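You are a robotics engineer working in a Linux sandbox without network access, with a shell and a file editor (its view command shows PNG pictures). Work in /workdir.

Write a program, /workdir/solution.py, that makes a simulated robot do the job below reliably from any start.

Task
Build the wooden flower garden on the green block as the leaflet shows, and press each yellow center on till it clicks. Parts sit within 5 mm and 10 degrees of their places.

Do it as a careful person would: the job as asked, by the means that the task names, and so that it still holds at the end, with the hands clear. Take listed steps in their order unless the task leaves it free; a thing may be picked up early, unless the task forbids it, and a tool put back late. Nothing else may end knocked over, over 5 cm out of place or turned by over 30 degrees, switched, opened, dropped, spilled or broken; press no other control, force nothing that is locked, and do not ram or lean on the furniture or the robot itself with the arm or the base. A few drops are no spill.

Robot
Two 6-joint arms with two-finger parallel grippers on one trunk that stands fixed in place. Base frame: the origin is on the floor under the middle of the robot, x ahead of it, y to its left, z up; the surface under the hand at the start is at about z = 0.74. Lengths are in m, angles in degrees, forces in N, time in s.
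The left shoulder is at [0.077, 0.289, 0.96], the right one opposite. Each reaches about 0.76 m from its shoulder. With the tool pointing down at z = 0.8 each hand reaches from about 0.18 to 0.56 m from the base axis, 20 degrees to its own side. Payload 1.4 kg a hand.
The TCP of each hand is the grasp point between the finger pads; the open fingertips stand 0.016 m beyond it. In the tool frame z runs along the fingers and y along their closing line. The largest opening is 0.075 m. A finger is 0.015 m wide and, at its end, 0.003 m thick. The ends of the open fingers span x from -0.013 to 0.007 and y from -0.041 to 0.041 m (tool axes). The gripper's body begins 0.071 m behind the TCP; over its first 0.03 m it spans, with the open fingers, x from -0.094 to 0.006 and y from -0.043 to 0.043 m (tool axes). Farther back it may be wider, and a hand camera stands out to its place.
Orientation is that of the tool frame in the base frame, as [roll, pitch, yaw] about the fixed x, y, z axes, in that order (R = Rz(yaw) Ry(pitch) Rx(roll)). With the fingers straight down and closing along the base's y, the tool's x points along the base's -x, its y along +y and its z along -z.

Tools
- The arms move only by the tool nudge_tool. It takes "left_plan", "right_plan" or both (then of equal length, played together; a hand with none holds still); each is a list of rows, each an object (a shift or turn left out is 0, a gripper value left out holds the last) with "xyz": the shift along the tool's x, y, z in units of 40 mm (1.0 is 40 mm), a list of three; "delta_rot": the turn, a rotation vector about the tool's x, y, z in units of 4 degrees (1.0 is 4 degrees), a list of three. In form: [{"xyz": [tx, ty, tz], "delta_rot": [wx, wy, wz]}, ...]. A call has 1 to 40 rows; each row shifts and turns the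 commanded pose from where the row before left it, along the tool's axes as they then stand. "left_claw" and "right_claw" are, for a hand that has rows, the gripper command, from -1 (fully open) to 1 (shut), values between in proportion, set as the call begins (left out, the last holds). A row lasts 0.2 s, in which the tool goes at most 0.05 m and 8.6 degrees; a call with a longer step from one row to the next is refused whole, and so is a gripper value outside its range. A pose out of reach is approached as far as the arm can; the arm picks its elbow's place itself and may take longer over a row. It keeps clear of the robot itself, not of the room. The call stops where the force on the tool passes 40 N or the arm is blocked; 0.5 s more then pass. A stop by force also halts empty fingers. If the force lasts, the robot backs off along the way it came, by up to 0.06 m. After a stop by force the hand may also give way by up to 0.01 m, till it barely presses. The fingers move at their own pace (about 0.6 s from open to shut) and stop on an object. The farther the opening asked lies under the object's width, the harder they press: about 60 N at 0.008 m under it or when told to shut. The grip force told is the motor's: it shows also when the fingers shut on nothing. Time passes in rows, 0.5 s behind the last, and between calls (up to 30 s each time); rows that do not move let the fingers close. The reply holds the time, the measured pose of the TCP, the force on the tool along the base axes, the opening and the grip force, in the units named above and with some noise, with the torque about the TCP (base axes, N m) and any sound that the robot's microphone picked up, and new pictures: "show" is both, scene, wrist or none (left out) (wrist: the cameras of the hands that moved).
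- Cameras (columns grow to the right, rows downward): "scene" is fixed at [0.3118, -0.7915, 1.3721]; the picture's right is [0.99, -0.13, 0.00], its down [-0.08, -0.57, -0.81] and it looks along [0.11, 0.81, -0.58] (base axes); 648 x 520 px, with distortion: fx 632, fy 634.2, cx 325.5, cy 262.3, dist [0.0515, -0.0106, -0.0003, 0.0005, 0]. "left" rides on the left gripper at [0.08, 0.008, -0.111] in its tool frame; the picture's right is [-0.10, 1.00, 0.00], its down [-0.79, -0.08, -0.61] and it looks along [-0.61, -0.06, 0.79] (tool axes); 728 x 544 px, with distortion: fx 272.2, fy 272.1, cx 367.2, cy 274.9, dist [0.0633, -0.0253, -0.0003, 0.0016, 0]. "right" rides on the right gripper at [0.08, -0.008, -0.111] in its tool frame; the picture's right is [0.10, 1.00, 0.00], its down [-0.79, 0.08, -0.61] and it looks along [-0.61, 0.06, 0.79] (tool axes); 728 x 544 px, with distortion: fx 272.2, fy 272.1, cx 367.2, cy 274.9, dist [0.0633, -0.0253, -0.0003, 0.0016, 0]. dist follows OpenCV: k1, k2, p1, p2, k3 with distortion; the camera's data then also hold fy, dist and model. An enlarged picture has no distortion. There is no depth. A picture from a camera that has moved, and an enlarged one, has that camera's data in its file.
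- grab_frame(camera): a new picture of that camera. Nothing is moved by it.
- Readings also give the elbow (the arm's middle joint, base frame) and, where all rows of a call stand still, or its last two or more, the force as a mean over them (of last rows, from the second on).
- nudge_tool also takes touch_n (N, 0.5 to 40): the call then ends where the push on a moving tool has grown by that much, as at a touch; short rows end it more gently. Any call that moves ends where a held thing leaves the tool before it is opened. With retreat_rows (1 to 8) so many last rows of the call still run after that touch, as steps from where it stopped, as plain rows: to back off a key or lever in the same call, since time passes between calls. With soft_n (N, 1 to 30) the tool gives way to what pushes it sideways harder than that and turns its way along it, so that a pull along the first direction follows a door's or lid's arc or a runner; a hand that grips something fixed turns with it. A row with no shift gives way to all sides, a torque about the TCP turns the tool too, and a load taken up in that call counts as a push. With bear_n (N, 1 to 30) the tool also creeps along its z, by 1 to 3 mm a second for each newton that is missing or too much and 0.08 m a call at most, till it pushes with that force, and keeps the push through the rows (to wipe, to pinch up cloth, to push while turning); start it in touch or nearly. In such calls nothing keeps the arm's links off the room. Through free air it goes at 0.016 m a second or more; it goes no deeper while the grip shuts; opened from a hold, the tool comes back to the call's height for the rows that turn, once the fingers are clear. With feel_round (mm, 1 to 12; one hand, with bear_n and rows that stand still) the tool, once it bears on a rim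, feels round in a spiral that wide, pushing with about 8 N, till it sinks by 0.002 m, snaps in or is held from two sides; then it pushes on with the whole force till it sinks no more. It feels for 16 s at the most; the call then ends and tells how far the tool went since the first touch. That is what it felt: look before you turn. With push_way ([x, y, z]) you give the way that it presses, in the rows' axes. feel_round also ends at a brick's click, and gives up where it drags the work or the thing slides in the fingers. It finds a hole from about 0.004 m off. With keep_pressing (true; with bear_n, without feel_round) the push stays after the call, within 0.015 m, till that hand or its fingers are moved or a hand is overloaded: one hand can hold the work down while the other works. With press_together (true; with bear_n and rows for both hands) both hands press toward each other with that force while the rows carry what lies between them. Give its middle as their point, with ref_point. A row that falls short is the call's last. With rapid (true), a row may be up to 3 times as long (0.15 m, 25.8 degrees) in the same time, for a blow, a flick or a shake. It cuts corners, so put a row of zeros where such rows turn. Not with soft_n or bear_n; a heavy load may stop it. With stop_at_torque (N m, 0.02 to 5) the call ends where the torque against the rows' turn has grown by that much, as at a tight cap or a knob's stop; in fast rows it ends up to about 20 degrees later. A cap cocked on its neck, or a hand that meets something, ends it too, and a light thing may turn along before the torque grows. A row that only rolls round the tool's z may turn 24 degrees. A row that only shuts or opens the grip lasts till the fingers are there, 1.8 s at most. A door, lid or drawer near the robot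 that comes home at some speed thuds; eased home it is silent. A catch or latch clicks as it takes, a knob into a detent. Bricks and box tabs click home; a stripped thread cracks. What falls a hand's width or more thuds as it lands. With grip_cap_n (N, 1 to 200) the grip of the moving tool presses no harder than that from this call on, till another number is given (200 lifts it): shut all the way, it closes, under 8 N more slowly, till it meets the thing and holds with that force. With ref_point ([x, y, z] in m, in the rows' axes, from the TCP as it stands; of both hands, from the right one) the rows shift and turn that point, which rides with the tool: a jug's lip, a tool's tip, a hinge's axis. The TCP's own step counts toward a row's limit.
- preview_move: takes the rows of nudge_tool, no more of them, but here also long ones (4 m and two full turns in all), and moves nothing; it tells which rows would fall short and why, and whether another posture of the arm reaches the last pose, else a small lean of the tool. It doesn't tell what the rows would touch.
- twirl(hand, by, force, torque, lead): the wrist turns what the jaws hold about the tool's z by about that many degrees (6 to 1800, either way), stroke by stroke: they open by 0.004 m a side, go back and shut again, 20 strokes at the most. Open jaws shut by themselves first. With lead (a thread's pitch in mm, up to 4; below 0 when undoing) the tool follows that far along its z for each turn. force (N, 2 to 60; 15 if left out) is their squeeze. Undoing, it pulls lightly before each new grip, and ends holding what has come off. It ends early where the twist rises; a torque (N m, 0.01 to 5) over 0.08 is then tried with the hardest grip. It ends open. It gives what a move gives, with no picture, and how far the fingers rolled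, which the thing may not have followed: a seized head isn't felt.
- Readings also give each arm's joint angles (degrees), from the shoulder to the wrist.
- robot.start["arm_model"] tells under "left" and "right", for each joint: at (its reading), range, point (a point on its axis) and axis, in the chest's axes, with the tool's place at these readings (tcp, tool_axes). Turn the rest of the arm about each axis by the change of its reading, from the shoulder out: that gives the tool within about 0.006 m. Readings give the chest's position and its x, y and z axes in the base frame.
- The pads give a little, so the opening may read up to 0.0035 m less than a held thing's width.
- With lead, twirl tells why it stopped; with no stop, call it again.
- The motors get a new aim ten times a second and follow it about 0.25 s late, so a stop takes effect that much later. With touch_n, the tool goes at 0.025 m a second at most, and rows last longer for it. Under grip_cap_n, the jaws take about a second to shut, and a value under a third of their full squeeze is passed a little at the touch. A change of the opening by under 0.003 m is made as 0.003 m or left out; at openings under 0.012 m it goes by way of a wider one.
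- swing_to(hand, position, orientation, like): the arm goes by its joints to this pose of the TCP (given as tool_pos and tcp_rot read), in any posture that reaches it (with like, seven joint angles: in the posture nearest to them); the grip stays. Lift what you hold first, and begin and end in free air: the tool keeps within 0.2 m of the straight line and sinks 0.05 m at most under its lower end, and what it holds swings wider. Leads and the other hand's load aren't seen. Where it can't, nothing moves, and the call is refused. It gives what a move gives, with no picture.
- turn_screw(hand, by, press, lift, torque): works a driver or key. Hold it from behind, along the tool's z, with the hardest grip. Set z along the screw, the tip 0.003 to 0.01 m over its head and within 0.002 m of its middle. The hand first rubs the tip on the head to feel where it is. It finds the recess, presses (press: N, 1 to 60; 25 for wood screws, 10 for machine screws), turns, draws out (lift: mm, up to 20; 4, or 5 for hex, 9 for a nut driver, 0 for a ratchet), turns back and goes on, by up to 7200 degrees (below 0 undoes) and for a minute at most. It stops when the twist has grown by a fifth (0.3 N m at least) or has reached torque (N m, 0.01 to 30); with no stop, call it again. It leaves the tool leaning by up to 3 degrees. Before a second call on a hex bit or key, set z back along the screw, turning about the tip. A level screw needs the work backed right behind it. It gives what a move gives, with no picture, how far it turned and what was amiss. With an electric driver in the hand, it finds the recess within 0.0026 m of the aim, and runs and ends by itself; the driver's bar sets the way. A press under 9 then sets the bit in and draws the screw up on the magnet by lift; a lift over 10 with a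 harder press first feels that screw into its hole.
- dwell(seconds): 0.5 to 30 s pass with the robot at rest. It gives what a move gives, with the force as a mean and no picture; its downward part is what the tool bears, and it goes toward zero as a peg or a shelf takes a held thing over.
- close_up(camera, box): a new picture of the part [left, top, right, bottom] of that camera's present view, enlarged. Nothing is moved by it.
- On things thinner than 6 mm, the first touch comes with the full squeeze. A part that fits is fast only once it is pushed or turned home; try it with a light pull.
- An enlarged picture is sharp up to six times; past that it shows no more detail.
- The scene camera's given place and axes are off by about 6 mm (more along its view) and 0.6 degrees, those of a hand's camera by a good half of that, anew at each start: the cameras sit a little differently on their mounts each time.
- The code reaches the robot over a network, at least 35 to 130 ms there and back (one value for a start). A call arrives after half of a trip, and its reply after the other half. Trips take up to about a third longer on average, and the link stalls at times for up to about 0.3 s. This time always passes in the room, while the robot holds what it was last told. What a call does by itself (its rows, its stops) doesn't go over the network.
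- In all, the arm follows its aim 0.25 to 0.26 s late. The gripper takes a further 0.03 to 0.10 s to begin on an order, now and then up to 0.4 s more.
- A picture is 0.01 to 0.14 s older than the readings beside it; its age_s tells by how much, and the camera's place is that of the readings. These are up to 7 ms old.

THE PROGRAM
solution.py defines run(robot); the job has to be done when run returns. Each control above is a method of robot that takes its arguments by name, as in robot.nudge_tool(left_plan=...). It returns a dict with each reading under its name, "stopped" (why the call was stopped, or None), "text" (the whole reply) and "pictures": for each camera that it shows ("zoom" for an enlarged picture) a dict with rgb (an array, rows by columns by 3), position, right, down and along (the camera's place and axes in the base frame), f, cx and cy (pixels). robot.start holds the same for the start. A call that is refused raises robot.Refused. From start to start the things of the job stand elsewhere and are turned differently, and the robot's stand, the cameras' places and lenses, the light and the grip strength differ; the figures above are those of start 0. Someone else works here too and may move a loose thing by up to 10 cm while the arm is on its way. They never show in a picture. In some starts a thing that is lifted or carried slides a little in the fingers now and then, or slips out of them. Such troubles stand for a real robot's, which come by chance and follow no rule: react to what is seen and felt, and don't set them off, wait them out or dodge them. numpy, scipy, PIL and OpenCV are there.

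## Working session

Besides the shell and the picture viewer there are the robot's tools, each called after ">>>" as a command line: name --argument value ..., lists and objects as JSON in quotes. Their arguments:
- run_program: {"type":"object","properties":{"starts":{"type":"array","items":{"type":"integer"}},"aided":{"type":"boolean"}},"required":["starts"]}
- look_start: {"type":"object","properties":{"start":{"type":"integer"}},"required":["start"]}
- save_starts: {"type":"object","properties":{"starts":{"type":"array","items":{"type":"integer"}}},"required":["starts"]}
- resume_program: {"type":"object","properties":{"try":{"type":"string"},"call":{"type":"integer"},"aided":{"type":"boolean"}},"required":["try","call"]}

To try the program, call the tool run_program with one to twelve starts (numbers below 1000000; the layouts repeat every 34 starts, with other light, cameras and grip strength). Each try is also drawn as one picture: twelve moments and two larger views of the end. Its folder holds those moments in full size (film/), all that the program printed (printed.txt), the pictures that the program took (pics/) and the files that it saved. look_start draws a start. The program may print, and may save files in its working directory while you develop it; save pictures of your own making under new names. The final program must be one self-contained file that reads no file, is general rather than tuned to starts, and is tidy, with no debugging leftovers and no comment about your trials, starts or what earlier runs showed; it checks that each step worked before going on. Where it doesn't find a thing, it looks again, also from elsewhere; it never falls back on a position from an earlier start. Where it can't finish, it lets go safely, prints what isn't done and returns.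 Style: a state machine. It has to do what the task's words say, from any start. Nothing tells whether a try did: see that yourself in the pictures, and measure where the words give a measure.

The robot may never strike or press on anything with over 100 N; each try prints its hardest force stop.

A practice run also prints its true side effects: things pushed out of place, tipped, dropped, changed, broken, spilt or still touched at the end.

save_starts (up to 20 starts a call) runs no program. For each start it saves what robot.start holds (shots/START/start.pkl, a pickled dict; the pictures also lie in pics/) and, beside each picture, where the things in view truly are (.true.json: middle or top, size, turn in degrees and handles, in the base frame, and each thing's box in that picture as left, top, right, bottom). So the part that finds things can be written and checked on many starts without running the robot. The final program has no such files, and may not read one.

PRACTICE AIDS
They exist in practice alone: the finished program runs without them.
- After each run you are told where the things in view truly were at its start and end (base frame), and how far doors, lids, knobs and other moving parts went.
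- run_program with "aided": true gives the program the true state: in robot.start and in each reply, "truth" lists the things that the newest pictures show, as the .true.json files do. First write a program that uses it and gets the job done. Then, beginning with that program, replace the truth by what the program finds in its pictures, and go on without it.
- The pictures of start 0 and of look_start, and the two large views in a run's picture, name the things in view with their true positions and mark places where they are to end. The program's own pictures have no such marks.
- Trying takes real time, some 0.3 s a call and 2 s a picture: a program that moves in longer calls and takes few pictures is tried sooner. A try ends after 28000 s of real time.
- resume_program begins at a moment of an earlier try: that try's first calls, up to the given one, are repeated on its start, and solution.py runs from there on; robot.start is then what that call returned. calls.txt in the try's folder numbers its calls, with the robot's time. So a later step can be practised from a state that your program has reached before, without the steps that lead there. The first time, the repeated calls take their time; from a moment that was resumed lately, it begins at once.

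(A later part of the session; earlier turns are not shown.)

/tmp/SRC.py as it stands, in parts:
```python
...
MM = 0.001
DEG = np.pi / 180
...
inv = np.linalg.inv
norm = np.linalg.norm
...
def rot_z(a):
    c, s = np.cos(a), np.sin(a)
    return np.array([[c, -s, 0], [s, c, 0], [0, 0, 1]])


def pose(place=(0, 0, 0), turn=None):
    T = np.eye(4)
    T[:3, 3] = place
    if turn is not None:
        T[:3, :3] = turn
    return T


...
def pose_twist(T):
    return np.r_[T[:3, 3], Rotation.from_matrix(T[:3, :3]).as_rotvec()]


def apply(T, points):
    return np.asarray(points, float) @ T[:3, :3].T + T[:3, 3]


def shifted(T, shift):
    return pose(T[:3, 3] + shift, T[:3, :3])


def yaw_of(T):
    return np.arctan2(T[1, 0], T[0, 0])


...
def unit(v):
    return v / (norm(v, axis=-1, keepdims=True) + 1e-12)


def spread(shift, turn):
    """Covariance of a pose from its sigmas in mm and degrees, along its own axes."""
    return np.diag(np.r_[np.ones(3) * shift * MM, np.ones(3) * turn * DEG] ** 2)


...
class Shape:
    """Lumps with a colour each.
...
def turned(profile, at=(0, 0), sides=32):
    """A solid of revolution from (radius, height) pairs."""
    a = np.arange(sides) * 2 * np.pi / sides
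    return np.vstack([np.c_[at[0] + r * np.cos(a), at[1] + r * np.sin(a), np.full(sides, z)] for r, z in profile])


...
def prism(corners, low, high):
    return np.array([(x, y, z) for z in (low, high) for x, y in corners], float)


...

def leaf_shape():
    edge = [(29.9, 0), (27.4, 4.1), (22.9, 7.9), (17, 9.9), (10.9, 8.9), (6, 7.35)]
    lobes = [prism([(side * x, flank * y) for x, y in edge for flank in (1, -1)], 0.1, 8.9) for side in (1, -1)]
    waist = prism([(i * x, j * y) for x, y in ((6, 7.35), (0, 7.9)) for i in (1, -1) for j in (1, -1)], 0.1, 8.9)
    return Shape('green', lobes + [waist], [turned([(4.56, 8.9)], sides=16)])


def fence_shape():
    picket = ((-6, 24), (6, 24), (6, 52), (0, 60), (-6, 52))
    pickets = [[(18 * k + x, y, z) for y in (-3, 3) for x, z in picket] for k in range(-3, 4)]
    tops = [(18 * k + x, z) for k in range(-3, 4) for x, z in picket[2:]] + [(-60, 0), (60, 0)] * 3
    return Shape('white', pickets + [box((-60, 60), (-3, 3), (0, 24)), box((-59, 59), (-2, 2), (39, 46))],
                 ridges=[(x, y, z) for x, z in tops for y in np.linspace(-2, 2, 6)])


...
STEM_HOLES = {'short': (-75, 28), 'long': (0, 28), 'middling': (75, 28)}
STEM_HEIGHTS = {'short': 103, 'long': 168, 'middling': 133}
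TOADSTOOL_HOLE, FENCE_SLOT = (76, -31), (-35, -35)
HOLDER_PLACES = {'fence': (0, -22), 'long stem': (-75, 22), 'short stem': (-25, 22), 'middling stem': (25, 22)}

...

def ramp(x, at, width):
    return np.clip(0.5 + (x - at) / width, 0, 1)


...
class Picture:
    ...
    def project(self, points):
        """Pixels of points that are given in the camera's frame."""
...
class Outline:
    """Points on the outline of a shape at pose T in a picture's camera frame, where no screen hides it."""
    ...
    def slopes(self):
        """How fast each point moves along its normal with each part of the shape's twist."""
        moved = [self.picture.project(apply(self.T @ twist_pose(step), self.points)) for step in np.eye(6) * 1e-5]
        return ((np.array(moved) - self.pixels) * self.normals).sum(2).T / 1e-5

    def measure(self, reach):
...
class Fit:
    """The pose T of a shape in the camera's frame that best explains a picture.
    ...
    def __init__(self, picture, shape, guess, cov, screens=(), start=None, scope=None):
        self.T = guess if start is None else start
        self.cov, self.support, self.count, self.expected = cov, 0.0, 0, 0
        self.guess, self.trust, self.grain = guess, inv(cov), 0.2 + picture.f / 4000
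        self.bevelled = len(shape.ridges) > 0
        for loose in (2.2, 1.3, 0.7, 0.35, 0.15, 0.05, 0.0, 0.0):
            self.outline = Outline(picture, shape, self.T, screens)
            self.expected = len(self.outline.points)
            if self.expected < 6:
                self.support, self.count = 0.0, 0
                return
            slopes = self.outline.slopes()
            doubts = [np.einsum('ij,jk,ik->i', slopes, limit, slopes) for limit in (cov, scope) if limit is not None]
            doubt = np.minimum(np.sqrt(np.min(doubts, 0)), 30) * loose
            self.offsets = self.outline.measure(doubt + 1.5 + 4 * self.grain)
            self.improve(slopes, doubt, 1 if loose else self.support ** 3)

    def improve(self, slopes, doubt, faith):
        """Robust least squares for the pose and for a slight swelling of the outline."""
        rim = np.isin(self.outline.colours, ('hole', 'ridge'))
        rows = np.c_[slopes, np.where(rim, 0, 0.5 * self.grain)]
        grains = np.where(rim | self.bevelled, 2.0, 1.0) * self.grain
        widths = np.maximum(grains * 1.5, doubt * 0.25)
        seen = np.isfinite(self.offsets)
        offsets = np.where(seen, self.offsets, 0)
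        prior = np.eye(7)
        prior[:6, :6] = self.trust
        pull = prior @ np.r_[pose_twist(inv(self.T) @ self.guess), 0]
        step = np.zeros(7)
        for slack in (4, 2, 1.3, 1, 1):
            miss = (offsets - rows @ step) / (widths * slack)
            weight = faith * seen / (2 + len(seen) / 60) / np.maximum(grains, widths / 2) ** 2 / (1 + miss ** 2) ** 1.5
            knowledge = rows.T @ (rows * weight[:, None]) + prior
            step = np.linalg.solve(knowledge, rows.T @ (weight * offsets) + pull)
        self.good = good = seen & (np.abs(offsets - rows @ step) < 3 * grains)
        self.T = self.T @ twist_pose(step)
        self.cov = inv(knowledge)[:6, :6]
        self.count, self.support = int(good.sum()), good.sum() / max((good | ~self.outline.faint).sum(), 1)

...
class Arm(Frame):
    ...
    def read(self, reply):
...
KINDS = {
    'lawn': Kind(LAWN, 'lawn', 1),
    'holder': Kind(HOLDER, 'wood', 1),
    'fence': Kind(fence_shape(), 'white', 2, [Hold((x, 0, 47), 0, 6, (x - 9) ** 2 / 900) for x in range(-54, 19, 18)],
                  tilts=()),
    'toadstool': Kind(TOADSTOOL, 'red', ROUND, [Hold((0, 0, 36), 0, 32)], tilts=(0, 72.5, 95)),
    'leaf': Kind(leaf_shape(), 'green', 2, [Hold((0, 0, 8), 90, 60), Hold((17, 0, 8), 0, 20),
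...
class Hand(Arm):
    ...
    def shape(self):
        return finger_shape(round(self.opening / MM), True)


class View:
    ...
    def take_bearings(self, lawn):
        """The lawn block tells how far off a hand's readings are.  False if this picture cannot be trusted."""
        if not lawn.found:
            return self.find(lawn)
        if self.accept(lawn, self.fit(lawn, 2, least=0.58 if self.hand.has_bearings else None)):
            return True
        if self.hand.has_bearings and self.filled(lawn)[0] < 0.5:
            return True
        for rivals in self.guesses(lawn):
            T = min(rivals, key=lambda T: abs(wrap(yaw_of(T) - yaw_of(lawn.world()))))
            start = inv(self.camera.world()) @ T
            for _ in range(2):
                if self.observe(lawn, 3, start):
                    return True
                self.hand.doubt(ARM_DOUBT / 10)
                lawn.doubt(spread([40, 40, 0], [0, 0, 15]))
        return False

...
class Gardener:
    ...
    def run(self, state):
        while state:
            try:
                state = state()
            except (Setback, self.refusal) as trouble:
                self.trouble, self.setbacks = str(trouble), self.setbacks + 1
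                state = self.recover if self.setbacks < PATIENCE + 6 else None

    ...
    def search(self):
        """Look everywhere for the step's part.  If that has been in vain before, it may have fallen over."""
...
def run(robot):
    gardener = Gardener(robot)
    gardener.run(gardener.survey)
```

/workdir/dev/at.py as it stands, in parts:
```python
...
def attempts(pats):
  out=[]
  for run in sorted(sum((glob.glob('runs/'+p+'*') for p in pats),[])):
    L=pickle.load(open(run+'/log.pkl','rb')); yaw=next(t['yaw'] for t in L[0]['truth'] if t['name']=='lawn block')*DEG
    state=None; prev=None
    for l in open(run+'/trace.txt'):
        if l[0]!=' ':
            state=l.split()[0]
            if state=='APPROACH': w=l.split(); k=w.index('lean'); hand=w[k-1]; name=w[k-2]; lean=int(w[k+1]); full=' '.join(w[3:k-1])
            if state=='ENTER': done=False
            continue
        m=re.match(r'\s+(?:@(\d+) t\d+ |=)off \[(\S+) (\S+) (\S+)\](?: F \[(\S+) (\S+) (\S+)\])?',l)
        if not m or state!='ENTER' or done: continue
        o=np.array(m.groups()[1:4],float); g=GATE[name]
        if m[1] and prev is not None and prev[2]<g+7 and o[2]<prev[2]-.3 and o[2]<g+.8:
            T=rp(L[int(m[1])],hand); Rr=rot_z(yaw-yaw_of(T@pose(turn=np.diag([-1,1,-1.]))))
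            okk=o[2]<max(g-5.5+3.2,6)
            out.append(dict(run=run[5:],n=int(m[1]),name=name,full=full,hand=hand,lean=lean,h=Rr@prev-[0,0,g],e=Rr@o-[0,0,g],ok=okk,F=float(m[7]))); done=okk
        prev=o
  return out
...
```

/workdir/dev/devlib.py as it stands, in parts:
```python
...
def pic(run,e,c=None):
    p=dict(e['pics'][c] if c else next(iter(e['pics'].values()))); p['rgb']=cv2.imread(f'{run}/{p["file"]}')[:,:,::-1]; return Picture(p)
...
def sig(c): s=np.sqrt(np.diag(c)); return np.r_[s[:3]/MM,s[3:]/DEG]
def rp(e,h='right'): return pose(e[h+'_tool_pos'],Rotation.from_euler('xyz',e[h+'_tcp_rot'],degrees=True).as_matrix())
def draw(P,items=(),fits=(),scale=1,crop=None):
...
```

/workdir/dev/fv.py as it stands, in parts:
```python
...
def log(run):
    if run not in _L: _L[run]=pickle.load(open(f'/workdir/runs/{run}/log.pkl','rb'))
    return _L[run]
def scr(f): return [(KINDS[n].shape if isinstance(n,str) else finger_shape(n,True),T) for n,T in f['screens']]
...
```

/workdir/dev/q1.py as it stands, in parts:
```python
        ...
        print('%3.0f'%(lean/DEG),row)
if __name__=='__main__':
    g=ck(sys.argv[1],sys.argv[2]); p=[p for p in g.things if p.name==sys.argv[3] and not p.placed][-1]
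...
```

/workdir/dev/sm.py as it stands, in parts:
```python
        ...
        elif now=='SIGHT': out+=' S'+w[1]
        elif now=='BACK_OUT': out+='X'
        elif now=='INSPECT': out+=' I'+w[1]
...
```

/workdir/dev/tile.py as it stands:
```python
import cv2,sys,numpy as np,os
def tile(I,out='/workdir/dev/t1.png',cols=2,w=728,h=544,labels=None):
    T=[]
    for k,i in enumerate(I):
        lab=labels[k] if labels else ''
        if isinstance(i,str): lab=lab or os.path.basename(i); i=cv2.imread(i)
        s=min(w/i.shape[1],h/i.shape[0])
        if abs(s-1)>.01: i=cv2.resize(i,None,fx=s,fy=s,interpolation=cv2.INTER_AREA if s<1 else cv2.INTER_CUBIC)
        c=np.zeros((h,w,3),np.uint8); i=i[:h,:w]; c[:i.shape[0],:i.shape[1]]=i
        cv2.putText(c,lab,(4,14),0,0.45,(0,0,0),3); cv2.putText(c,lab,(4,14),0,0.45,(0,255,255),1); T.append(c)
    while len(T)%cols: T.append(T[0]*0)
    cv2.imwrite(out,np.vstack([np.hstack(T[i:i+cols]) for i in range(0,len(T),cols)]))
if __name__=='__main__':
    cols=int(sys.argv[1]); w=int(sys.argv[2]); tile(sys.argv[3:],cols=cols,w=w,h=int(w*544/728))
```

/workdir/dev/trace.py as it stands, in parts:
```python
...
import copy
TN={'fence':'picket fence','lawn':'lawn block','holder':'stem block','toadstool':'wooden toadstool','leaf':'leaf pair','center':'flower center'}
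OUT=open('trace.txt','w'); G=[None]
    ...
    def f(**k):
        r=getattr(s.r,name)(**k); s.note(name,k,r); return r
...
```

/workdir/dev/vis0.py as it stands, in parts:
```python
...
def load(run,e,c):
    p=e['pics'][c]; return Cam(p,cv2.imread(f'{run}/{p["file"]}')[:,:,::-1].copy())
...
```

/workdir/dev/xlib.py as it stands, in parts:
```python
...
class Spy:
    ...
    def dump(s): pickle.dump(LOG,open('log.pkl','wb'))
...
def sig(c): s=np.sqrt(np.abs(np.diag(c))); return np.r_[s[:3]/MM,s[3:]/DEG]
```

```bash
cd /workdir && export OMP_NUM_THREADS=1; cat > dev/tru.py <<'EOF'
# true vs believed offset at every ENTER, in the tool's heading frame (x along the view)
from devlib import *
import re
TN={'fence':'picket fence','toadstool':'wooden toadstool','leaf':'leaf pair','center':'flower center'}
def rows(run):
    L=pickle.load(open(run+'/log.pkl','rb')); lawn=next(t for t in L[0]['truth'] if t['name']=='lawn block'); yaw=lawn['yaw']*DEG
    lines=open(run+'/trace.txt').read().split('\n')
    for i,l in enumerate(lines):
        if l.startswith('APPROACH'): w=l.split(); k=w.index('lean'); hand=w[k-1]; lean=int(w[k+1]); full=' '.join(w[3:k-1])
        if l.startswith('ENTER'):
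            n=int(l.split()[1][1:]); o=np.array(re.search(r'\[(.*)\]',lines[i+1])[1].split(),float); tilt=float(lines[i+1].split()[-1])
            j=next(j for j in range(i+1,len(lines)) if lines[j][:1] not in(' ','')); res=lines[j].split()[0]
            yield dict(run=run[5:],n=n,full=full,hand=hand,lean=lean,o=o,tilt=tilt,ok=res!='BACK_OUT',L=L,yaw=yaw,lawn=lawn)
if __name__=='__main__':
    L=pickle.load(open('runs/023_start13/log.pkl','rb'))
    for n in (196,197,229): print(n,[t for t in L[n]['truth'] if 'leaf' in t['name'] or 'short' in t['name']])
EOF
python3 dev/tru.py | cut -c1-900
```

```text
196 [{'name': 'short stem', 'centre': [0.313, -0.163, 0.799], 'size': [0.014, 0.014, 0.103], 'yaw': -130.0, 'tilt': 0, 'foot_top_z': [0.748, 0.851]}, {'name': 'leaf pair', 'centre': [0.313, -0.165, 0.86], 'size': [0.06, 0.02, 0.009], 'yaw': -70.0, 'tilt': 1, 'foot_top_z': [0.855, 0.865]}, {'name': 'leaf pair', 'centre': [0.551, 0.112, 0.744], 'size': [0.06, 0.02, 0.009], 'yaw': -65.0, 'tilt': 0, 'foot_top_z': [0.74, 0.749]}, {'name': 'leaf pair', 'centre': [0.513, -0.187, 0.744], 'size': [0.06, 0.02, 0.009], 'yaw': 99.0, 'tilt': 0, 'foot_top_z': [0.74, 0.749]}]
197 [{'name': 'short stem', 'centre': [0.313, -0.163, 0.799], 'size': [0.014, 0.014, 0.103], 'yaw': -130.0, 'tilt': 0, 'foot_top_z': [0.748, 0.851]}, {'name': 'leaf pair', 'centre': [0.313, -0.165, 0.86], 'size': [0.06, 0.02, 0.009], 'yaw': -70.0, 'tilt': 1, 'foot_top_z': [0.855, 0.865]}, {'name': 'leaf pair', 'centre': [0.551, 0.112, 0.744], 'size': [0.06, 0.02, 0.009], 'yaw': -65.0, 'tilt': 0, 'foot_top_z': [0.74, 0.749]}, {'name': 'leaf pair', 'centre': [0.513, -0.187, 0.744], 'size': [0.06, 0.02, 0.009], 'yaw': 99.0, 'tilt': 0, 'foot_top_z': [0.74, 0.749]}]
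229 [{'name': 'short stem', 'centre': [0.313, -0.163, 0.799], 'size': [0.014, 0.014, 0.103], 'yaw': -129.0, 'tilt': 0, 'foot_top_z': [0.748, 0.851]}, {'name': 'leaf pair', 'centre': [0.31, -0.165, 0.862], 'size': [0.06, 0.02, 0.009], 'yaw': -70.0, 'tilt': 1, 'foot_top_z': [0.857, 0.868]}, {'name': 'leaf pair', 'centre': [0.551, 0.112, 0.744], 'size': [0.06, 0.02, 0.009], 'yaw': -65.0, 'tilt': 0, 'foot_top_z': [0.74, 0.749]}, {'name': 'leaf pair', 'centre': [0.513, -0.187, 0.744], 'size': [0.06, 0.02, 0.009], 'yaw': 99.0, 'tilt': 0, 'foot_top_z': [0.74, 0.749]}]
```

```bash
cd /workdir && export OMP_NUM_THREADS=1; cat > dev/tru.py <<'EOF'
# true minus believed offset at every ENTER, in the tool's heading frame (x towards the camera)
from devlib import *
import re
TN={'fence':'picket fence','toadstool':'wooden toadstool','leaf':'leaf pair','center':'flower center'}
HT={'fence':30,'toadstool':26.8,'leaf':4.5,'center':8.6,'blossom':4.5,'long stem':84,'short stem':51.5,'middling stem':66.5}
def rows(run):
    L=pickle.load(open(run+'/log.pkl','rb')); lawn=next(t for t in L[0]['truth'] if t['name']=='lawn block'); yaw=lawn['yaw']*DEG
    W=pose(np.array(lawn['centre'])+[0,0,.013],rot_z(yaw))
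    lines=open(run+'/trace.txt').read().split('\n')
    for i,l in enumerate(lines):
        if l.startswith('APPROACH'): w=l.split(); k=w.index('lean'); hand=w[k-1]; lean=int(w[k+1]); full=' '.join(w[3:k-1]); gx=w[k+2]
        if l.startswith('ENTER'):
            n=int(l.split()[1][1:]); o=np.array(re.search(r'\[(.*)\]',lines[i+1])[1].split(),float); tilt=float(lines[i+1].split()[-1])
            j=next(j for j in range(i+1,len(lines)) if lines[j][:1] not in(' ','')); res=lines[j].split()[0]
            tr=L[n]['truth'] or []; T=rp(L[n-2] if hand+'_tool_pos' not in L[n] and 0 else L[max(m for m in range(n+1) if 'nudge' in L[m].get('name','nudge'))],hand) if 0 else None
            m=n
            while True:
                try: T=rp(L[m],hand); break
                except Exception: m-=1
            c=[t for t in tr if t['name']==TN.get(full,full)]
            if not c: continue
            p=min(c,key=lambda t:norm(np.array(t['centre'])-T[:3,3])); kind=full if full in HT else 'blossom'; pc=np.array(p['centre'])*1000
            if kind in('leaf','center','blossom'):
                st=[t for t in tr if t['name'].endswith(' stem') and t['name']!='stem block']
                if not st: continue
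                s=min(st,key=lambda t:norm((np.array(t['centre'])*1000-pc)[:2])); H=STEM_HEIGHTS[s['name'].split()[0]]
                hole=apply(W,np.r_[STEM_HOLES[s['name'].split()[0]],0]*MM)*1000
                if s['tilt']>0: continue
                seat=np.r_[np.array(s['centre'][:2])*500+hole[:2]/2,748+H-{'leaf':60,'center':9,'blossom':18}[kind]]
            else:
                at=FENCE_SLOT if kind=='fence' else TOADSTOOL_HOLE if kind=='toadstool' else STEM_HOLES[kind.split()[0]]
                seat=apply(W,np.r_[at,-18]*MM)*1000
            true=pc-[0,0,HT[kind]]-seat; err=true-rot_z(yaw)@o
            yield dict(run=run[5:],n=n,kind=kind.split()[-1],hand=hand,lean=lean,gx=gx,err=rot_z(-yaw_of(T))@err,tilt=tilt,ok=res!='BACK_OUT',pt=p['tilt'])
if __name__=='__main__':
    R=[r for p in sys.argv[1:] for run in sorted(glob.glob('runs/'+p+'*')) for r in rows(run)]
    pickle.dump(R,open('/tmp/tru.pkl','wb'))
    for k in ('fence','toadstool','stem','leaf','blossom','center'):
        for lo,hi in ((-50,10),(11,25),(26,60)):
            e=np.array([r['err'] for r in R if r['kind']==k and lo<=r['lean']<=hi])
            if len(e): print('%-9s lean %3d..%2d n%2d'%(k,lo,hi,len(e)),e.mean(0).round(1),e.std(0).round(1))
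    for run in sorted({r['run'] for r in R}):
        print(run,' '.join('%s%s%.1f%s'%(r['kind'][0],r['hand'][0].upper(),r['err'][0],'' if r['ok'] else 'X') for r in R if r['run']==run and r['kind'] in('leaf','blossom','center'))[:200])
EOF
python3 dev/tru.py 022 023
```

```text
fence     lean -50..10 n13 [-0.40  0.10 -0.60] [ 0.30  0.60  0.30]
toadstool lean -50..10 n12 [ 0.70 -0.30 -0.60] [ 0.90  0.70  0.70]
toadstool lean  11..25 n 4 [-0.50 -0.00 -1.30] [ 0.50  0.20  0.50]
stem      lean -50..10 n26 [-0.00  0.10 -0.30] [ 0.80  0.50  0.50]
stem      lean  11..25 n26 [-0.30  0.00  0.10] [ 1.10  0.50  0.50]
leaf      lean -50..10 n17 [ 0.80  0.10  0.90] [ 1.30  0.40  0.50]
leaf      lean  11..25 n13 [ 0.60  0.20  0.80] [ 0.60  0.30  0.40]
leaf      lean  26..60 n 7 [-0.80 -0.40 -0.20] [ 1.00  0.20  0.40]
blossom   lean -50..10 n 9 [-0.10  0.10 -0.40] [ 0.40  0.40  0.30]
blossom   lean  11..25 n17 [-0.40 -0.10 -0.40] [ 0.30  0.60  0.40]
blossom   lean  26..60 n18 [-0.60 -0.20 -0.30] [ 0.30  0.30  0.40]
center    lean -50..10 n23 [-0.30  0.10 -0.90] [ 0.60  0.40  0.50]
center    lean  11..25 n 5 [-0.30  0.20 -0.80] [ 0.40  0.40  0.30]
center    lean  26..60 n10 [ 0.40 -0.00 -0.40] [ 0.60  0.30  0.50]
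022_start10 lL0.5 lR0.3 lL-1.2 bL-0.8 bL-0.3X bL-0.9 bL-1.1 cL0.0 cR-0.7X cR-0.7 cL0.5
022_start11 lR0.4 lR-0.3 bL-0.3 bR-0.5 bL-0.1 cR-0.8 cR-1.2 cR-0.2
022_start25 lR0.7 lR1.1 bR0.2X bR0.5 bR0.2 bR-0.3 cR0.8X cR-0.3 cR-0.6 cR0.6X cR0.9X
022_start3 lR0.4 lR0.5 lL-0.2 bL0.0 bR-0.1X bR-0.5 bL-0.5X bL-0.6X bL-0.4 cR-0.6X cR0.3 cR-0.1X cR-0.5
022_start30 lR1.5 lL-0.1 bL0.4 bL-0.3 bR-0.1X cR-0.5 cL0.7X cL0.7X cL0.5
022_start4 lR0.6 lR0.1 bR-0.2 bR0.2 cL0.1X cL0.4 cR-0.8
022_start8 lR0.2 lR-1.0 lR0.2 bL-0.8 bR-0.5 bL-0.4X bL-0.7X bL-0.7 cR-1.1 cR0.4
023_start1 lR-0.1 lR0.6 lR0.8 bR-0.2 bR-0.8 bR-0.8 cR-0.4 cR-0.4 cR0.1
023_start13 lR0.9X lR3.9X lR3.9X lR-0.2 lR1.1
023_start21 lR1.1 lR0.5 lR0.2 bR-0.2 bR-0.6 bR-0.2 cR-0.6 cL0.4 cL-0.3
023_start30 lR2.1 lR-0.5 lL0.4 bL-0.6 bL-1.2X bL-1.0X bR-0.7 cR-0.4
023_start4 lR0.2 lR0.3 lR0.6 bR0.0 bR0.1 bR-0.5 cL-0.8 cR-0.0 cR-0.4
023_start8 lL0.3 lR-1.9 lL-2.6X bL-0.5 bR-0.4 bL-1.0X bL-0.9 cR-1.0 cL-0.1X cL1.5
```

```bash
cd /workdir && export OMP_NUM_THREADS=1; rm -f dev/t1.png; cat > dev/q3.py <<'EOF'
from fv import *
ims=[]
for run,n in (('023_start13',197),('023_start13',274),('023_start21',None)):
    if n is None: n=next(i for i,e in enumerate(log(run)) if e['pics'] and next(iter(e['pics'].values()))['f']>1400 and any(f['name']=='leaf' and f['T'][2,3]<.16 and f['screens'][0][0] in(58,59,60) for f in e['extra'].get('fits',[])))
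    e=log(run)[n]; P=pic('/workdir/runs/'+run,e); f=[f for f in e['extra']['fits'] if f['name']=='leaf'][-1]
    px=P.project(apply(f['T'],KINDS['leaf'].shape.points)); x0,y0=np.maximum(px.min(0)-15,0).astype(int); x1,y1=(px.max(0)+15).astype(int)
    c=P.rgb[y0:y1,x0:x1]; c=np.uint8(255*(np.clip(c/c.max(),0,1))**.5)
    ims.append(cv2.resize(c[...,::-1],(1200,int(1200*c.shape[0]/c.shape[1])),interpolation=cv2.INTER_CUBIC))
cv2.imwrite('dev/t1.png',np.vstack(ims))
EOF
python3 dev/q3.py
```

```text
(no output)
```

View /workdir/dev/t1.png

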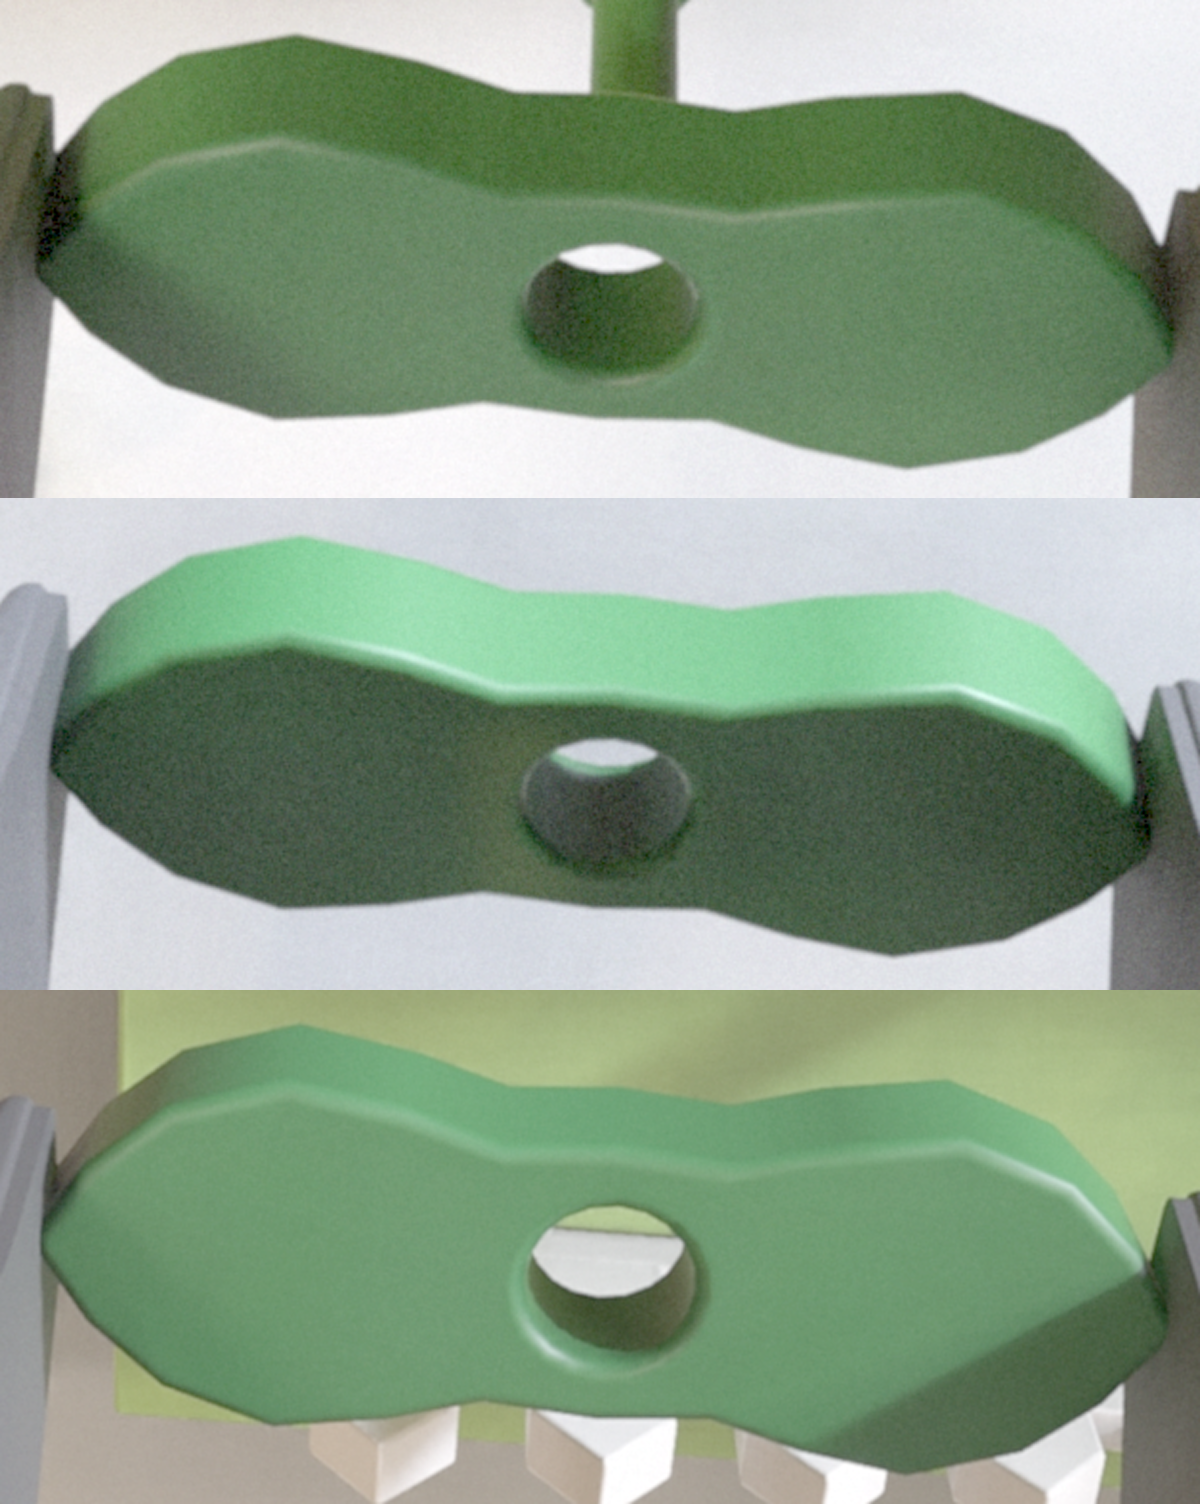

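```bash
cd /workdir && export OMP_NUM_THREADS=1; sed -i "s/tilt=tilt,ok=res/hd=yaw_of(T),R=T[:3,:3],tilt=tilt,ok=res/" dev/tru.py && python3 dev/tru.py 019 020 021 022 023 >/dev/null; cat > dev/lf.py <<'EOF'
# tune the leaf's shape on close-ups (silhouette only)
from fv import *
def leaf(p):
    e=p[:14].reshape(7,2); t,b=p[14:16]; edge=[tuple(v) for v in e]; edge[0]=(e[0,0],0); edge[6]=(0,e[6,1])
    def slab(c,ins): return np.vstack([prism(c,4.5-t/2+b,4.5+t/2-b),prism(ins,4.5-t/2,4.5+t/2)])
    E=np.array(edge); d=unit(np.diff(E,axis=0)); nrm=np.c_[d[:,1],-d[:,0]]; N=np.vstack([[1/ nrm[0,0],0],(nrm[1:]+nrm[:-1])/(1+(nrm[1:]*nrm[:-1]).sum(1))[:,None],[0,1]]); I=E-b*N
    m=lambda pts,sx:[(s*x,f*y) for x,y in pts for s in sx for f in(1,-1)]
    return Shape('green',[slab(m(E[:6],[s]),m(I[:6],[s])) for s in(1,-1)]+[slab(m(E[5:],[1,-1]),m(I[5:],[1,-1]))])
P0=np.array([29.9,0,27.4,4.1,22.9,7.9,17,9.9,10.9,8.9,6,7.35,0,7.9,9,.6])
def recs():
    out=[]
    for run in sorted(glob.glob('runs/02[23]_*')):
        run=run[5:]
        for n,e in enumerate(log(run)):
            if e['pics'] and next(iter(e['pics'].values()))['f']>1100:
                fs=[f for f in e['extra'].get('fits',[]) if f['name']=='leaf' and f['ok']]
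                if len(fs)==1 and len({f['name'] for f in e['extra']['fits']})==1 and sig(fs[0]['prior'])[3]<.6: out.append(('table',run,n,fs[0]))
    for r in pickle.load(open('/tmp/tru.pkl','rb')):
        if r['kind']=='leaf' and r['run']>'022' and r['pt']<=2:
            fs=[f for f in log(r['run'])[r['n']]['extra']['fits'] if f['name']=='leaf']; out.append(('held',r['run'],r['n'],fs[0],r))
    return out
if __name__=='__main__':
    R=recs(); print(len(R),sum(r[0]=='held' for r in R)); p=P0.copy(); free=[0,2,3,4,5,6,7,8,9,10,11,13,14,15]
    PIC=[pic('/workdir/runs/'+r[1],log(r[1])[r[2]]) for r in R]; TS=[r[3]['T'] for r in R]
    for it in range(4):
        S=leaf(p); dS=[(leaf(p+np.eye(16)[k]*.01).points-S.points)/.01 for k in free]
        H=np.diag(1/np.array([.5,.3,.5,.3,.5,.3,.5,.3,.5,.3,.5,.5,.3,.5])**2); g=H@(P0-p)[free]; rms=[]
        for i,(r,P) in enumerate(zip(R,PIC)):
            f=r[3]
            if r[0]=='table': guess,cov=f['guess'],f['prior']
            else:
                q=r[4]; cam=q['R']@np.array([[ -.79,.08,-.61]]).T*0
                # true pose: the believed one moved by the error (leaf frame is upright)
                up=f['T'][:3,2]; tocam=unit(-f['T'][:3,3]-up*(-f['T'][:3,3]@up)); 
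                guess=shifted(f['T'],(tocam*q['err'][0]+up*q['err'][2])*MM); cov=spread([1,1,.6],[1.5,1,4])
            x=Fit(P,S,guess,cov,scr(f),TS[i],spread(.5,1)); TS[i]=x.T; o=Outline(P,S,x.T,scr(f)); off=o.measure(np.full(len(o.points),4.)); ok=np.isfinite(off)
            if ok.sum()<100: continue
            J=o.slopes(); V=S.points; seg=[]
            for pt in o.points:
                k=np.argsort(norm(V-pt,axis=1))[:40]; a=V[k][:,None]; d=V[k][None]-a; s=np.clip(((pt-a)*d).sum(2)/((d*d).sum(2)+1e-15),0,1); miss=norm(a+d*s[...,None]-pt,axis=2); i0,j0=np.unravel_index(miss.argmin(),miss.shape); seg.append((k[i0],k[j0],s[i0,j0]))
            a,b_,s=map(np.array,zip(*seg))
            K=np.array([((P.project(apply(x.T,o.points+.01*(D[a]*(1-s[:,None])+D[b_]*s[:,None])))-o.pixels)*o.normals).sum(1)/.01 for D in dS]).T
            off=np.where(ok,off,0); w=ok/(1+(off/1.0)**2)**1.5/.6**2/8
            A=np.c_[J,np.full(len(off),.25)]; pr=np.eye(7); pr[:6,:6]=inv(cov); Hp=A.T@(A*w[:,None])+pr; gp=A.T@(w*off)+pr@np.r_[pose_twist(inv(x.T)@guess),0]; C=K.T@(A*w[:,None])
            H+=K.T@(K*w[:,None])-C@np.linalg.solve(Hp,C.T); g+=K.T@(w*off)-C@np.linalg.solve(Hp,gp); rms.append(np.median(np.abs(off[ok])))
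        p[free]+=np.linalg.solve(H,g); print(it,'med %.2f'%np.mean(rms),list(p.round(2)))
    print(np.sqrt(np.diag(inv(H))).round(2))
EOF
time python3 dev/lf.py
```

```text
80 33Traceback (most recent call last):
  File "/workdir/dev/tru.py", line 36, in <module>
    R=[r for p in sys.argv[1:] for run in sorted(glob.glob('runs/'+p+'*')) for r in rows(run)]
                                                                                    ~~~~^^^^^
  File "/workdir/dev/tru.py", line 7, in rows
    L=pickle.load(open(run+'/log.pkl','rb')); lawn=next(t for t in L[0]['truth'] if t['name']=='lawn block'); yaw=lawn['yaw']*DEG
                  ~~~~^^^^^^^^^^^^^^^^^^^^^
FileNotFoundError: [Errno 2] No such file or directory: 'runs/021_start0/log.pkl'
Traceback (most recent call last):
  File "/workdir/dev/lf.py", line 32, in <module>
    q=r[4]; cam=q['R']@np.array([[ -.79,.08,-.61]]).T*0
                ~^^^^^
KeyError: 'R'

real	0m8.765s
user	0m8.297s
sys	0m0.456s
```

```bash
cd /workdir && export OMP_NUM_THREADS=1; python3 dev/tru.py 022 023 >/dev/null; time python3 dev/lf.py
```

```text
80 33
0 med 0.50 [np.float64(29.98), np.float64(0.0), np.float64(27.4), np.float64(4.17), np.float64(23.11), np.float64(7.94), np.float64(17.12), np.float64(9.95), np.float64(10.96), np.float64(8.92), np.float64(6.02), np.float64(7.41), np.float64(0.0), np.float64(7.92), np.float64(9.13), np.float64(0.58)]
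1 med 0.33 [np.float64(29.96), np.float64(0.0), np.float64(27.33), np.float64(4.24), np.float64(23.14), np.float64(7.93), np.float64(17.13), np.float64(9.95), np.float64(10.97), np.float64(8.91), np.float64(6.0), np.float64(7.42), np.float64(0.0), np.float64(7.91), np.float64(9.11), np.float64(0.54)]
2 med 0.34 [np.float64(29.95), np.float64(0.0), np.float64(27.29), np.float64(4.28), np.float64(23.14), np.float64(7.93), np.float64(17.13), np.float64(9.94), np.float64(10.98), np.float64(8.91), np.float64(5.99), np.float64(7.41), np.float64(0.0), np.float64(7.91), np.float64(9.09), np.float64(0.52)]
3 med 0.35 [np.float64(29.95), np.float64(0.0), np.float64(27.27), np.float64(4.29), np.float64(23.14), np.float64(7.93), np.float64(17.13), np.float64(9.94), np.float64(10.98), np.float64(8.9), np.float64(5.98), np.float64(7.41), np.float64(0.0), np.float64(7.9), np.float64(9.08), np.float64(0.5)]
[ 0.02  0.03  0.03  0.03  0.02  0.02  0.01  0.09  0.02  0.03  0.01  0.01  0.08  0.04]
real	0m38.717s
user	0m37.641s
sys	0m1.063s
```

```bash
cd /workdir && export OMP_NUM_THREADS=1; cat > /tmp/e3.py <<'EOF'
from dev.ed import *
cut(B,"def leaf_shape():","def fence_shape",'''def leaf_shape():
    def lump(edge, sides):
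        return [(side * (x - bevel * x / 30), flank * (y - bevel * np.sign(y)), z) for x, y in edge for side in sides
                for flank in (1, -1) for z, bevel in ((0, 0.5), (0.5, 0), (8.55, 0), (9.05, 0.5))]

    edge = [(29.95, 0), (27.3, 4.28), (23.14, 7.93), (17.13, 9.94), (10.98, 8.9), (6, 7.41), (0, 7.9)]
    return Shape('green', [lump(edge[:6], [1]), lump(edge[:6], [-1]), lump(edge[5:], [1, -1])],
                 [turned([(4.56, 9)], sides=16)])


''')
sub(C,"""        grains = np.where(rim | self.bevelled, 2.0, 1.0) * self.grain
""","""        soft = (self.outline.creases | (self.outline.colours == 'hole')) & (self.outline.colours != 'ridge')
        grains = np.hypot(np.where(rim | self.bevelled, 2.0, 1.0) * self.grain, soft * SOFT * self.scale)
""")
sub(C,"""        self.bevelled = len(shape.ridges) > 0
""","""        self.bevelled, self.scale = len(shape.ridges) > 0, picture.f / norm(apply(self.T, shape.middle))
""")
sub(C,"def ramp(","SOFT = 0.3 * MM  # how far from a rounded edge the light may put it\n\n\ndef ramp(")
EOF
PYTHONPATH=/workdir python3 /tmp/e3.py; head -20 dev/devlib.py | cut -c1-200; cat > dev/lg.py <<'EOF'
from fv import *
import fv, devlib
G=Fit.improve.__globals__
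old=Shape('green',[prism([(s*x,f*y) for x,y in [(29.9, 0), (27.4, 4.1), (22.9, 7.9), (17, 9.9), (10.9, 8.9), (6, 7.35)] for f in(1,-1)],.1,8.9) for s in(1,-1)]+[prism([(i * x, j * y) for x, y in ((6, 7.35), (0, 7.9)) for i in (1, -1) for j in (1, -1)], 0.1, 8.9)],[turned([(4.56, 8.9)], sides=16)])
kind=sys.argv[1]; out={}
for r in pickle.load(open('/tmp/tru.pkl','rb')):
    if r['kind']!=kind or r['pt']>3: continue
    e=log(r['run'])[r['n']]; f=[f for f in e['extra']['fits'] if kind in f['name']][0]; P=pic('/workdir/runs/'+r['run'],e)
    up=f['T'][:3,2]; tocam=unit(-f['T'][:3,3]-up*(-f['T'][:3,3]@up)); cov=spread([2,2,2],[2.5,2.5,5]) if kind!='leaf' or r['lean']==999 else spread([2,2,2],[2.5,1,5])
    out.setdefault('was',[]).append((r['err'][0],r['err'][2],0,0))
    for name,S,soft in ((('old',old,0),('old.3',old,.3)) if kind=='leaf' else ())+tuple(('new%.1f'%s,KINDS[f['name']].shape,s) for s in(0,.15,.3,.6)):
        G['SOFT']=soft*MM; x=Fit(P,S,f['T'],cov,scr(f)); d=(x.T-f['T'])[:3,3]/MM
        out.setdefault(name,[]).append((r['err'][0]-d@tocam,r['err'][2]-d@up,x.support,np.arccos(min(1,x.T[:3,2]@up))/DEG))
for k,v in out.items(): v=np.array(v); print('%-7s'%k,len(v),v.mean(0).round(2),v.std(0).round(2),'max',np.abs(v[:,0]).max().round(1))
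EOF
python3 dev/lg.py leaf; python3 dev/lg.py blossom
```

```text
import sys,pickle,json,glob,os,time; sys.path.insert(0,'/workdir/dev')
_src=''.join(open(f).read() for f in sorted(glob.glob('/workdir/src/*.py')))
open('/tmp/SRC.py','w').write(_src)
exec(compile(_src,'/tmp/SRC.py','exec'),globals())
from tile import tile
from scipy.optimize import least_squares
np.set_printoptions(precision=2,suppress=True,linewidth=170,sign=' ',floatmode='fixed')
def pic(run,e,c=None):
    p=dict(e['pics'][c] if c else next(iter(e['pics'].values()))); p['rgb']=cv2.imread(f'{run}/{p["file"]}')[:,:,::-1]; return Picture(p)
def vec(T): x=pose_twist(T); return np.r_[x[:3]/MM,x[3:]/DEG]
def sig(c): s=np.sqrt(np.diag(c)); return np.r_[s[:3]/MM,s[3:]/DEG]
def rp(e,h='right'): return pose(e[h+'_tool_pos'],Rotation.from_euler('xyz',e[h+'_tcp_rot'],degrees=True).as_matrix())
def draw(P,items=(),fits=(),scale=1,crop=None):
    im=np.uint8(P.rgb[:,:,::-1]).copy()
    if scale!=1: im=cv2.resize(im,None,fx=scale,fy=scale,interpolation=cv2.INTER_CUBIC)
    S=lambda p:tuple(np.int32(np.round(((np.asarray(p)+.5)*scale-.5)*16)).tolist())
    for sh,T in items:
        for p in Outline(P,sh,T).pixels: cv2.circle(im,S(p),6,(255,255,0),-1,16,4)
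    for f in fits:
        if f.expected<6: continue
was     35 [ 0.39  0.65  0.00  0.00] [ 1.22  0.62  0.00  0.00] max 3.9
old     35 [ 0.48  0.68  0.90  0.51] [ 1.12  0.59  0.12  0.89] max 3.6
old.3   35 [ 0.38  0.55  0.97  0.97] [ 0.86  0.41  0.07  1.06] max 3.0
new0.0  35 [ 0.25  0.29  0.96  2.20] [ 0.98  0.45  0.06  0.95] max 3.2
new0.1  35 [ 0.08  0.21  0.98  1.52] [ 0.95  0.40  0.04  0.84] max 2.9
new0.3  35 [ 0.00  0.17  0.98  1.34] [ 1.02  0.42  0.04  0.90] max 2.9
new0.6  35 [-0.04  0.16  0.98  1.27] [ 1.05  0.43  0.04  0.91] max 2.9
was     44 [-0.41 -0.38  0.00  0.00] [ 0.39  0.37  0.00  0.00] max 1.2
new0.0  44 [-0.42 -0.39  0.98  0.01] [ 0.39  0.38  0.02  0.01] max 1.2
new0.1  44 [-0.47 -0.42  0.98  0.09] [ 0.39  0.37  0.02  0.08] max 1.3
new0.3  44 [-0.52 -0.46  0.98  0.15] [ 0.41  0.37  0.02  0.12] max 1.3
new0.6  44 [-0.55 -0.49  0.98  0.18] [ 0.41  0.37  0.02  0.15] max 1.4
```

```bash
cd /workdir && export OMP_NUM_THREADS=1; cat >> dev/lg.py <<'EOF'
if len(sys.argv)>2:
    rs=[r for r in pickle.load(open('/tmp/tru.pkl','rb')) if r['kind']==kind and r['pt']<=3]
    for r,v in zip(rs,out['new0.3']):
        if abs(v[0])>.9: print(r['run'],r['n'],r['hand'],r['lean'],r['gx'],'tilt',r['tilt'],r['err'].round(1),np.round(v,1))
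EOF
python3 dev/lg.py leaf v | tail -n +8
```

```text
022_start10 233 left -17 x20 tilt 0.1 [-1.20 -0.30 -0.10] [-1.10  0.10  1.00  0.30]
022_start25 202 right 0 x0 tilt 0.3 [ 1.10 -0.50  0.30] [ 1.10 -0.00  1.00  3.10]
022_start3 200 left 29 x-0 tilt 0.4 [-0.20 -0.50  0.10] [-1.50 -0.60  1.00  0.40]
022_start30 154 right 15 x-0 tilt 0.3 [ 1.50 -0.00  0.90] [ 1.10  0.40  1.00  2.20]
023_start13 230 right 8 x-0 tilt 0.1 [ 3.90 -0.20  1.80] [ 2.60  0.30  1.00  0.60]
023_start13 245 right 8 x-0 tilt 0.2 [ 3.90  0.80  1.60] [ 2.90  0.40  1.00  0.60]
023_start30 133 right 15 x-0 tilt 0.3 [ 2.10  0.80  1.30] [ 1.70  0.80  1.00  2.10]
023_start30 170 right 29 x-0 tilt 0.3 [-0.50 -0.20 -0.20] [-1.10 -0.50  1.00  1.20]
023_start30 201 left 29 x-0 tilt 0.4 [ 0.40 -0.60  0.30] [-1.10 -0.50  1.00  0.20]
023_start8 252 right 41 x10 tilt 0.5 [-1.90 -0.20 -0.90] [-2.10 -0.90  0.80  1.10]
023_start8 288 left 41 x-0 tilt 0.5 [-2.60 -0.40 -0.70] [-1.40 -0.30  1.00  0.60]
```

```bash
cd /workdir && export OMP_NUM_THREADS=1; rm -f dev/t1.png; grep -E "#(196|229|244) |@2(27|28) " runs/023_start13/trace.txt | cut -c1-150; python3 - <<'EOF'
import sys; sys.path.insert(0,'/workdir/dev')
from fv import *
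L=log('023_start13')
for n in (192,196,197,225,229,230,238,244,245):
    print(n,[(t['name'][:5],t['centre'],t['tilt'],t['foot_top_z']) for t in L[n]['truth'] if abs(t['centre'][0]-.313)<.04 and abs(t['centre'][1]+.163)<.03], L[n].get('right_tool_pos'))
EOF
python3 dev/fv.py -w 700 023_start13:197 023_start13:230
```

```text
    #196 fit lawn f272 sup 0.86 n173 d[-0.3 0.2 0.1 -0.0 -0.0 0.2] s[0.11 0.07 0.19 0.08 0.08 0.04]
    #196 fit short stem f272 sup 0.92 n24 d[-0.0 0.0 -0.0 0.0 -0.0 0.0] s[0.11 0.19 0.24 0.13 0.09 0.11]
    @227 t402 off [0.7 -2.7 71.9] F [1.8 0.2 0.4] op 58.5 sq 54  
    @228 t403 off [0.8 0.4 64.3] F [0.1 -1.0 1.1] op 58.5 sq 54  
    #229 fit lawn f272 sup 0.91 n192 d[-0.2 0.0 -0.1 -0.0 0.0 0.1] s[0.11 0.07 0.19 0.08 0.08 0.04]
    #229 fit short stem f272 sup 0.88 n22 d[-0.0 0.0 -0.0 0.0 -0.0 -0.0] s[0.11 0.19 0.24 0.13 0.09 0.11]
    #244 fit lawn f272 sup 0.88 n184 d[-0.2 -0.0 0.1 -0.0 -0.0 0.1] s[0.11 0.07 0.19 0.08 0.08 0.04]
    #244 fit short stem f272 sup 0.87 n20 d[-0.0 0.0 -0.0 -0.0 -0.0 -0.0] s[0.11 0.19 0.24 0.14 0.09 0.11]
192 [('short', [0.313, -0.163, 0.799], 0, [0.748, 0.851]), ('leaf ', [0.326, -0.158, 0.873], 0, [0.868, 0.877])] [0.3245, -0.1518, 0.8882]
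196 [('short', [0.313, -0.163, 0.799], 0, [0.748, 0.851]), ('leaf ', [0.313, -0.165, 0.86], 1, [0.855, 0.865])] None
197 [('short', [0.313, -0.163, 0.799], 0, [0.748, 0.851]), ('leaf ', [0.313, -0.165, 0.86], 1, [0.855, 0.865])] None
225 [('short', [0.313, -0.163, 0.799], 0, [0.748, 0.851]), ('leaf ', [0.32, -0.145, 0.872], 1, [0.867, 0.877])] [0.318, -0.1373, 0.8869]
229 [('short', [0.313, -0.163, 0.799], 0, [0.748, 0.851]), ('leaf ', [0.31, -0.165, 0.862], 1, [0.857, 0.868])] None
230 [('short', [0.313, -0.163, 0.799], 0, [0.748, 0.851]), ('leaf ', [0.31, -0.165, 0.862], 2, [0.857, 0.868])] None
238 [('short', [0.313, -0.163, 0.799], 0, [0.748, 0.851]), ('leaf ', [0.31, -0.163, 0.885], 1, [0.88, 0.89])] [0.3089, -0.1566, 0.9]
244 [('short', [0.313, -0.163, 0.799], 0, [0.748, 0.851]), ('leaf ', [0.309, -0.166, 0.86], 1, [0.855, 0.865])] None
245 [('short', [0.313, -0.163, 0.799], 0, [0.748, 0.851]), ('leaf ', [0.309, -0.166, 0.86], 1, [0.855, 0.865])] None
023_start13:197 leaf sup 1.00 n453 [-0.02 -0.47  0.77  0.13 -0.01  0.01]
023_start13:197 short stem sup 1.00 n109 [-0.05 -0.20 -0.07 -0.05 -0.13  0.02]
023_start13:230 leaf sup 1.00 n473 [ 0.00 -1.09  1.37 -0.16 -0.25 -0.14]
023_start13:230 short stem sup 0.99 n105 [ 0.09 -0.10 -0.05 -0.04 -0.01  0.00]
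```

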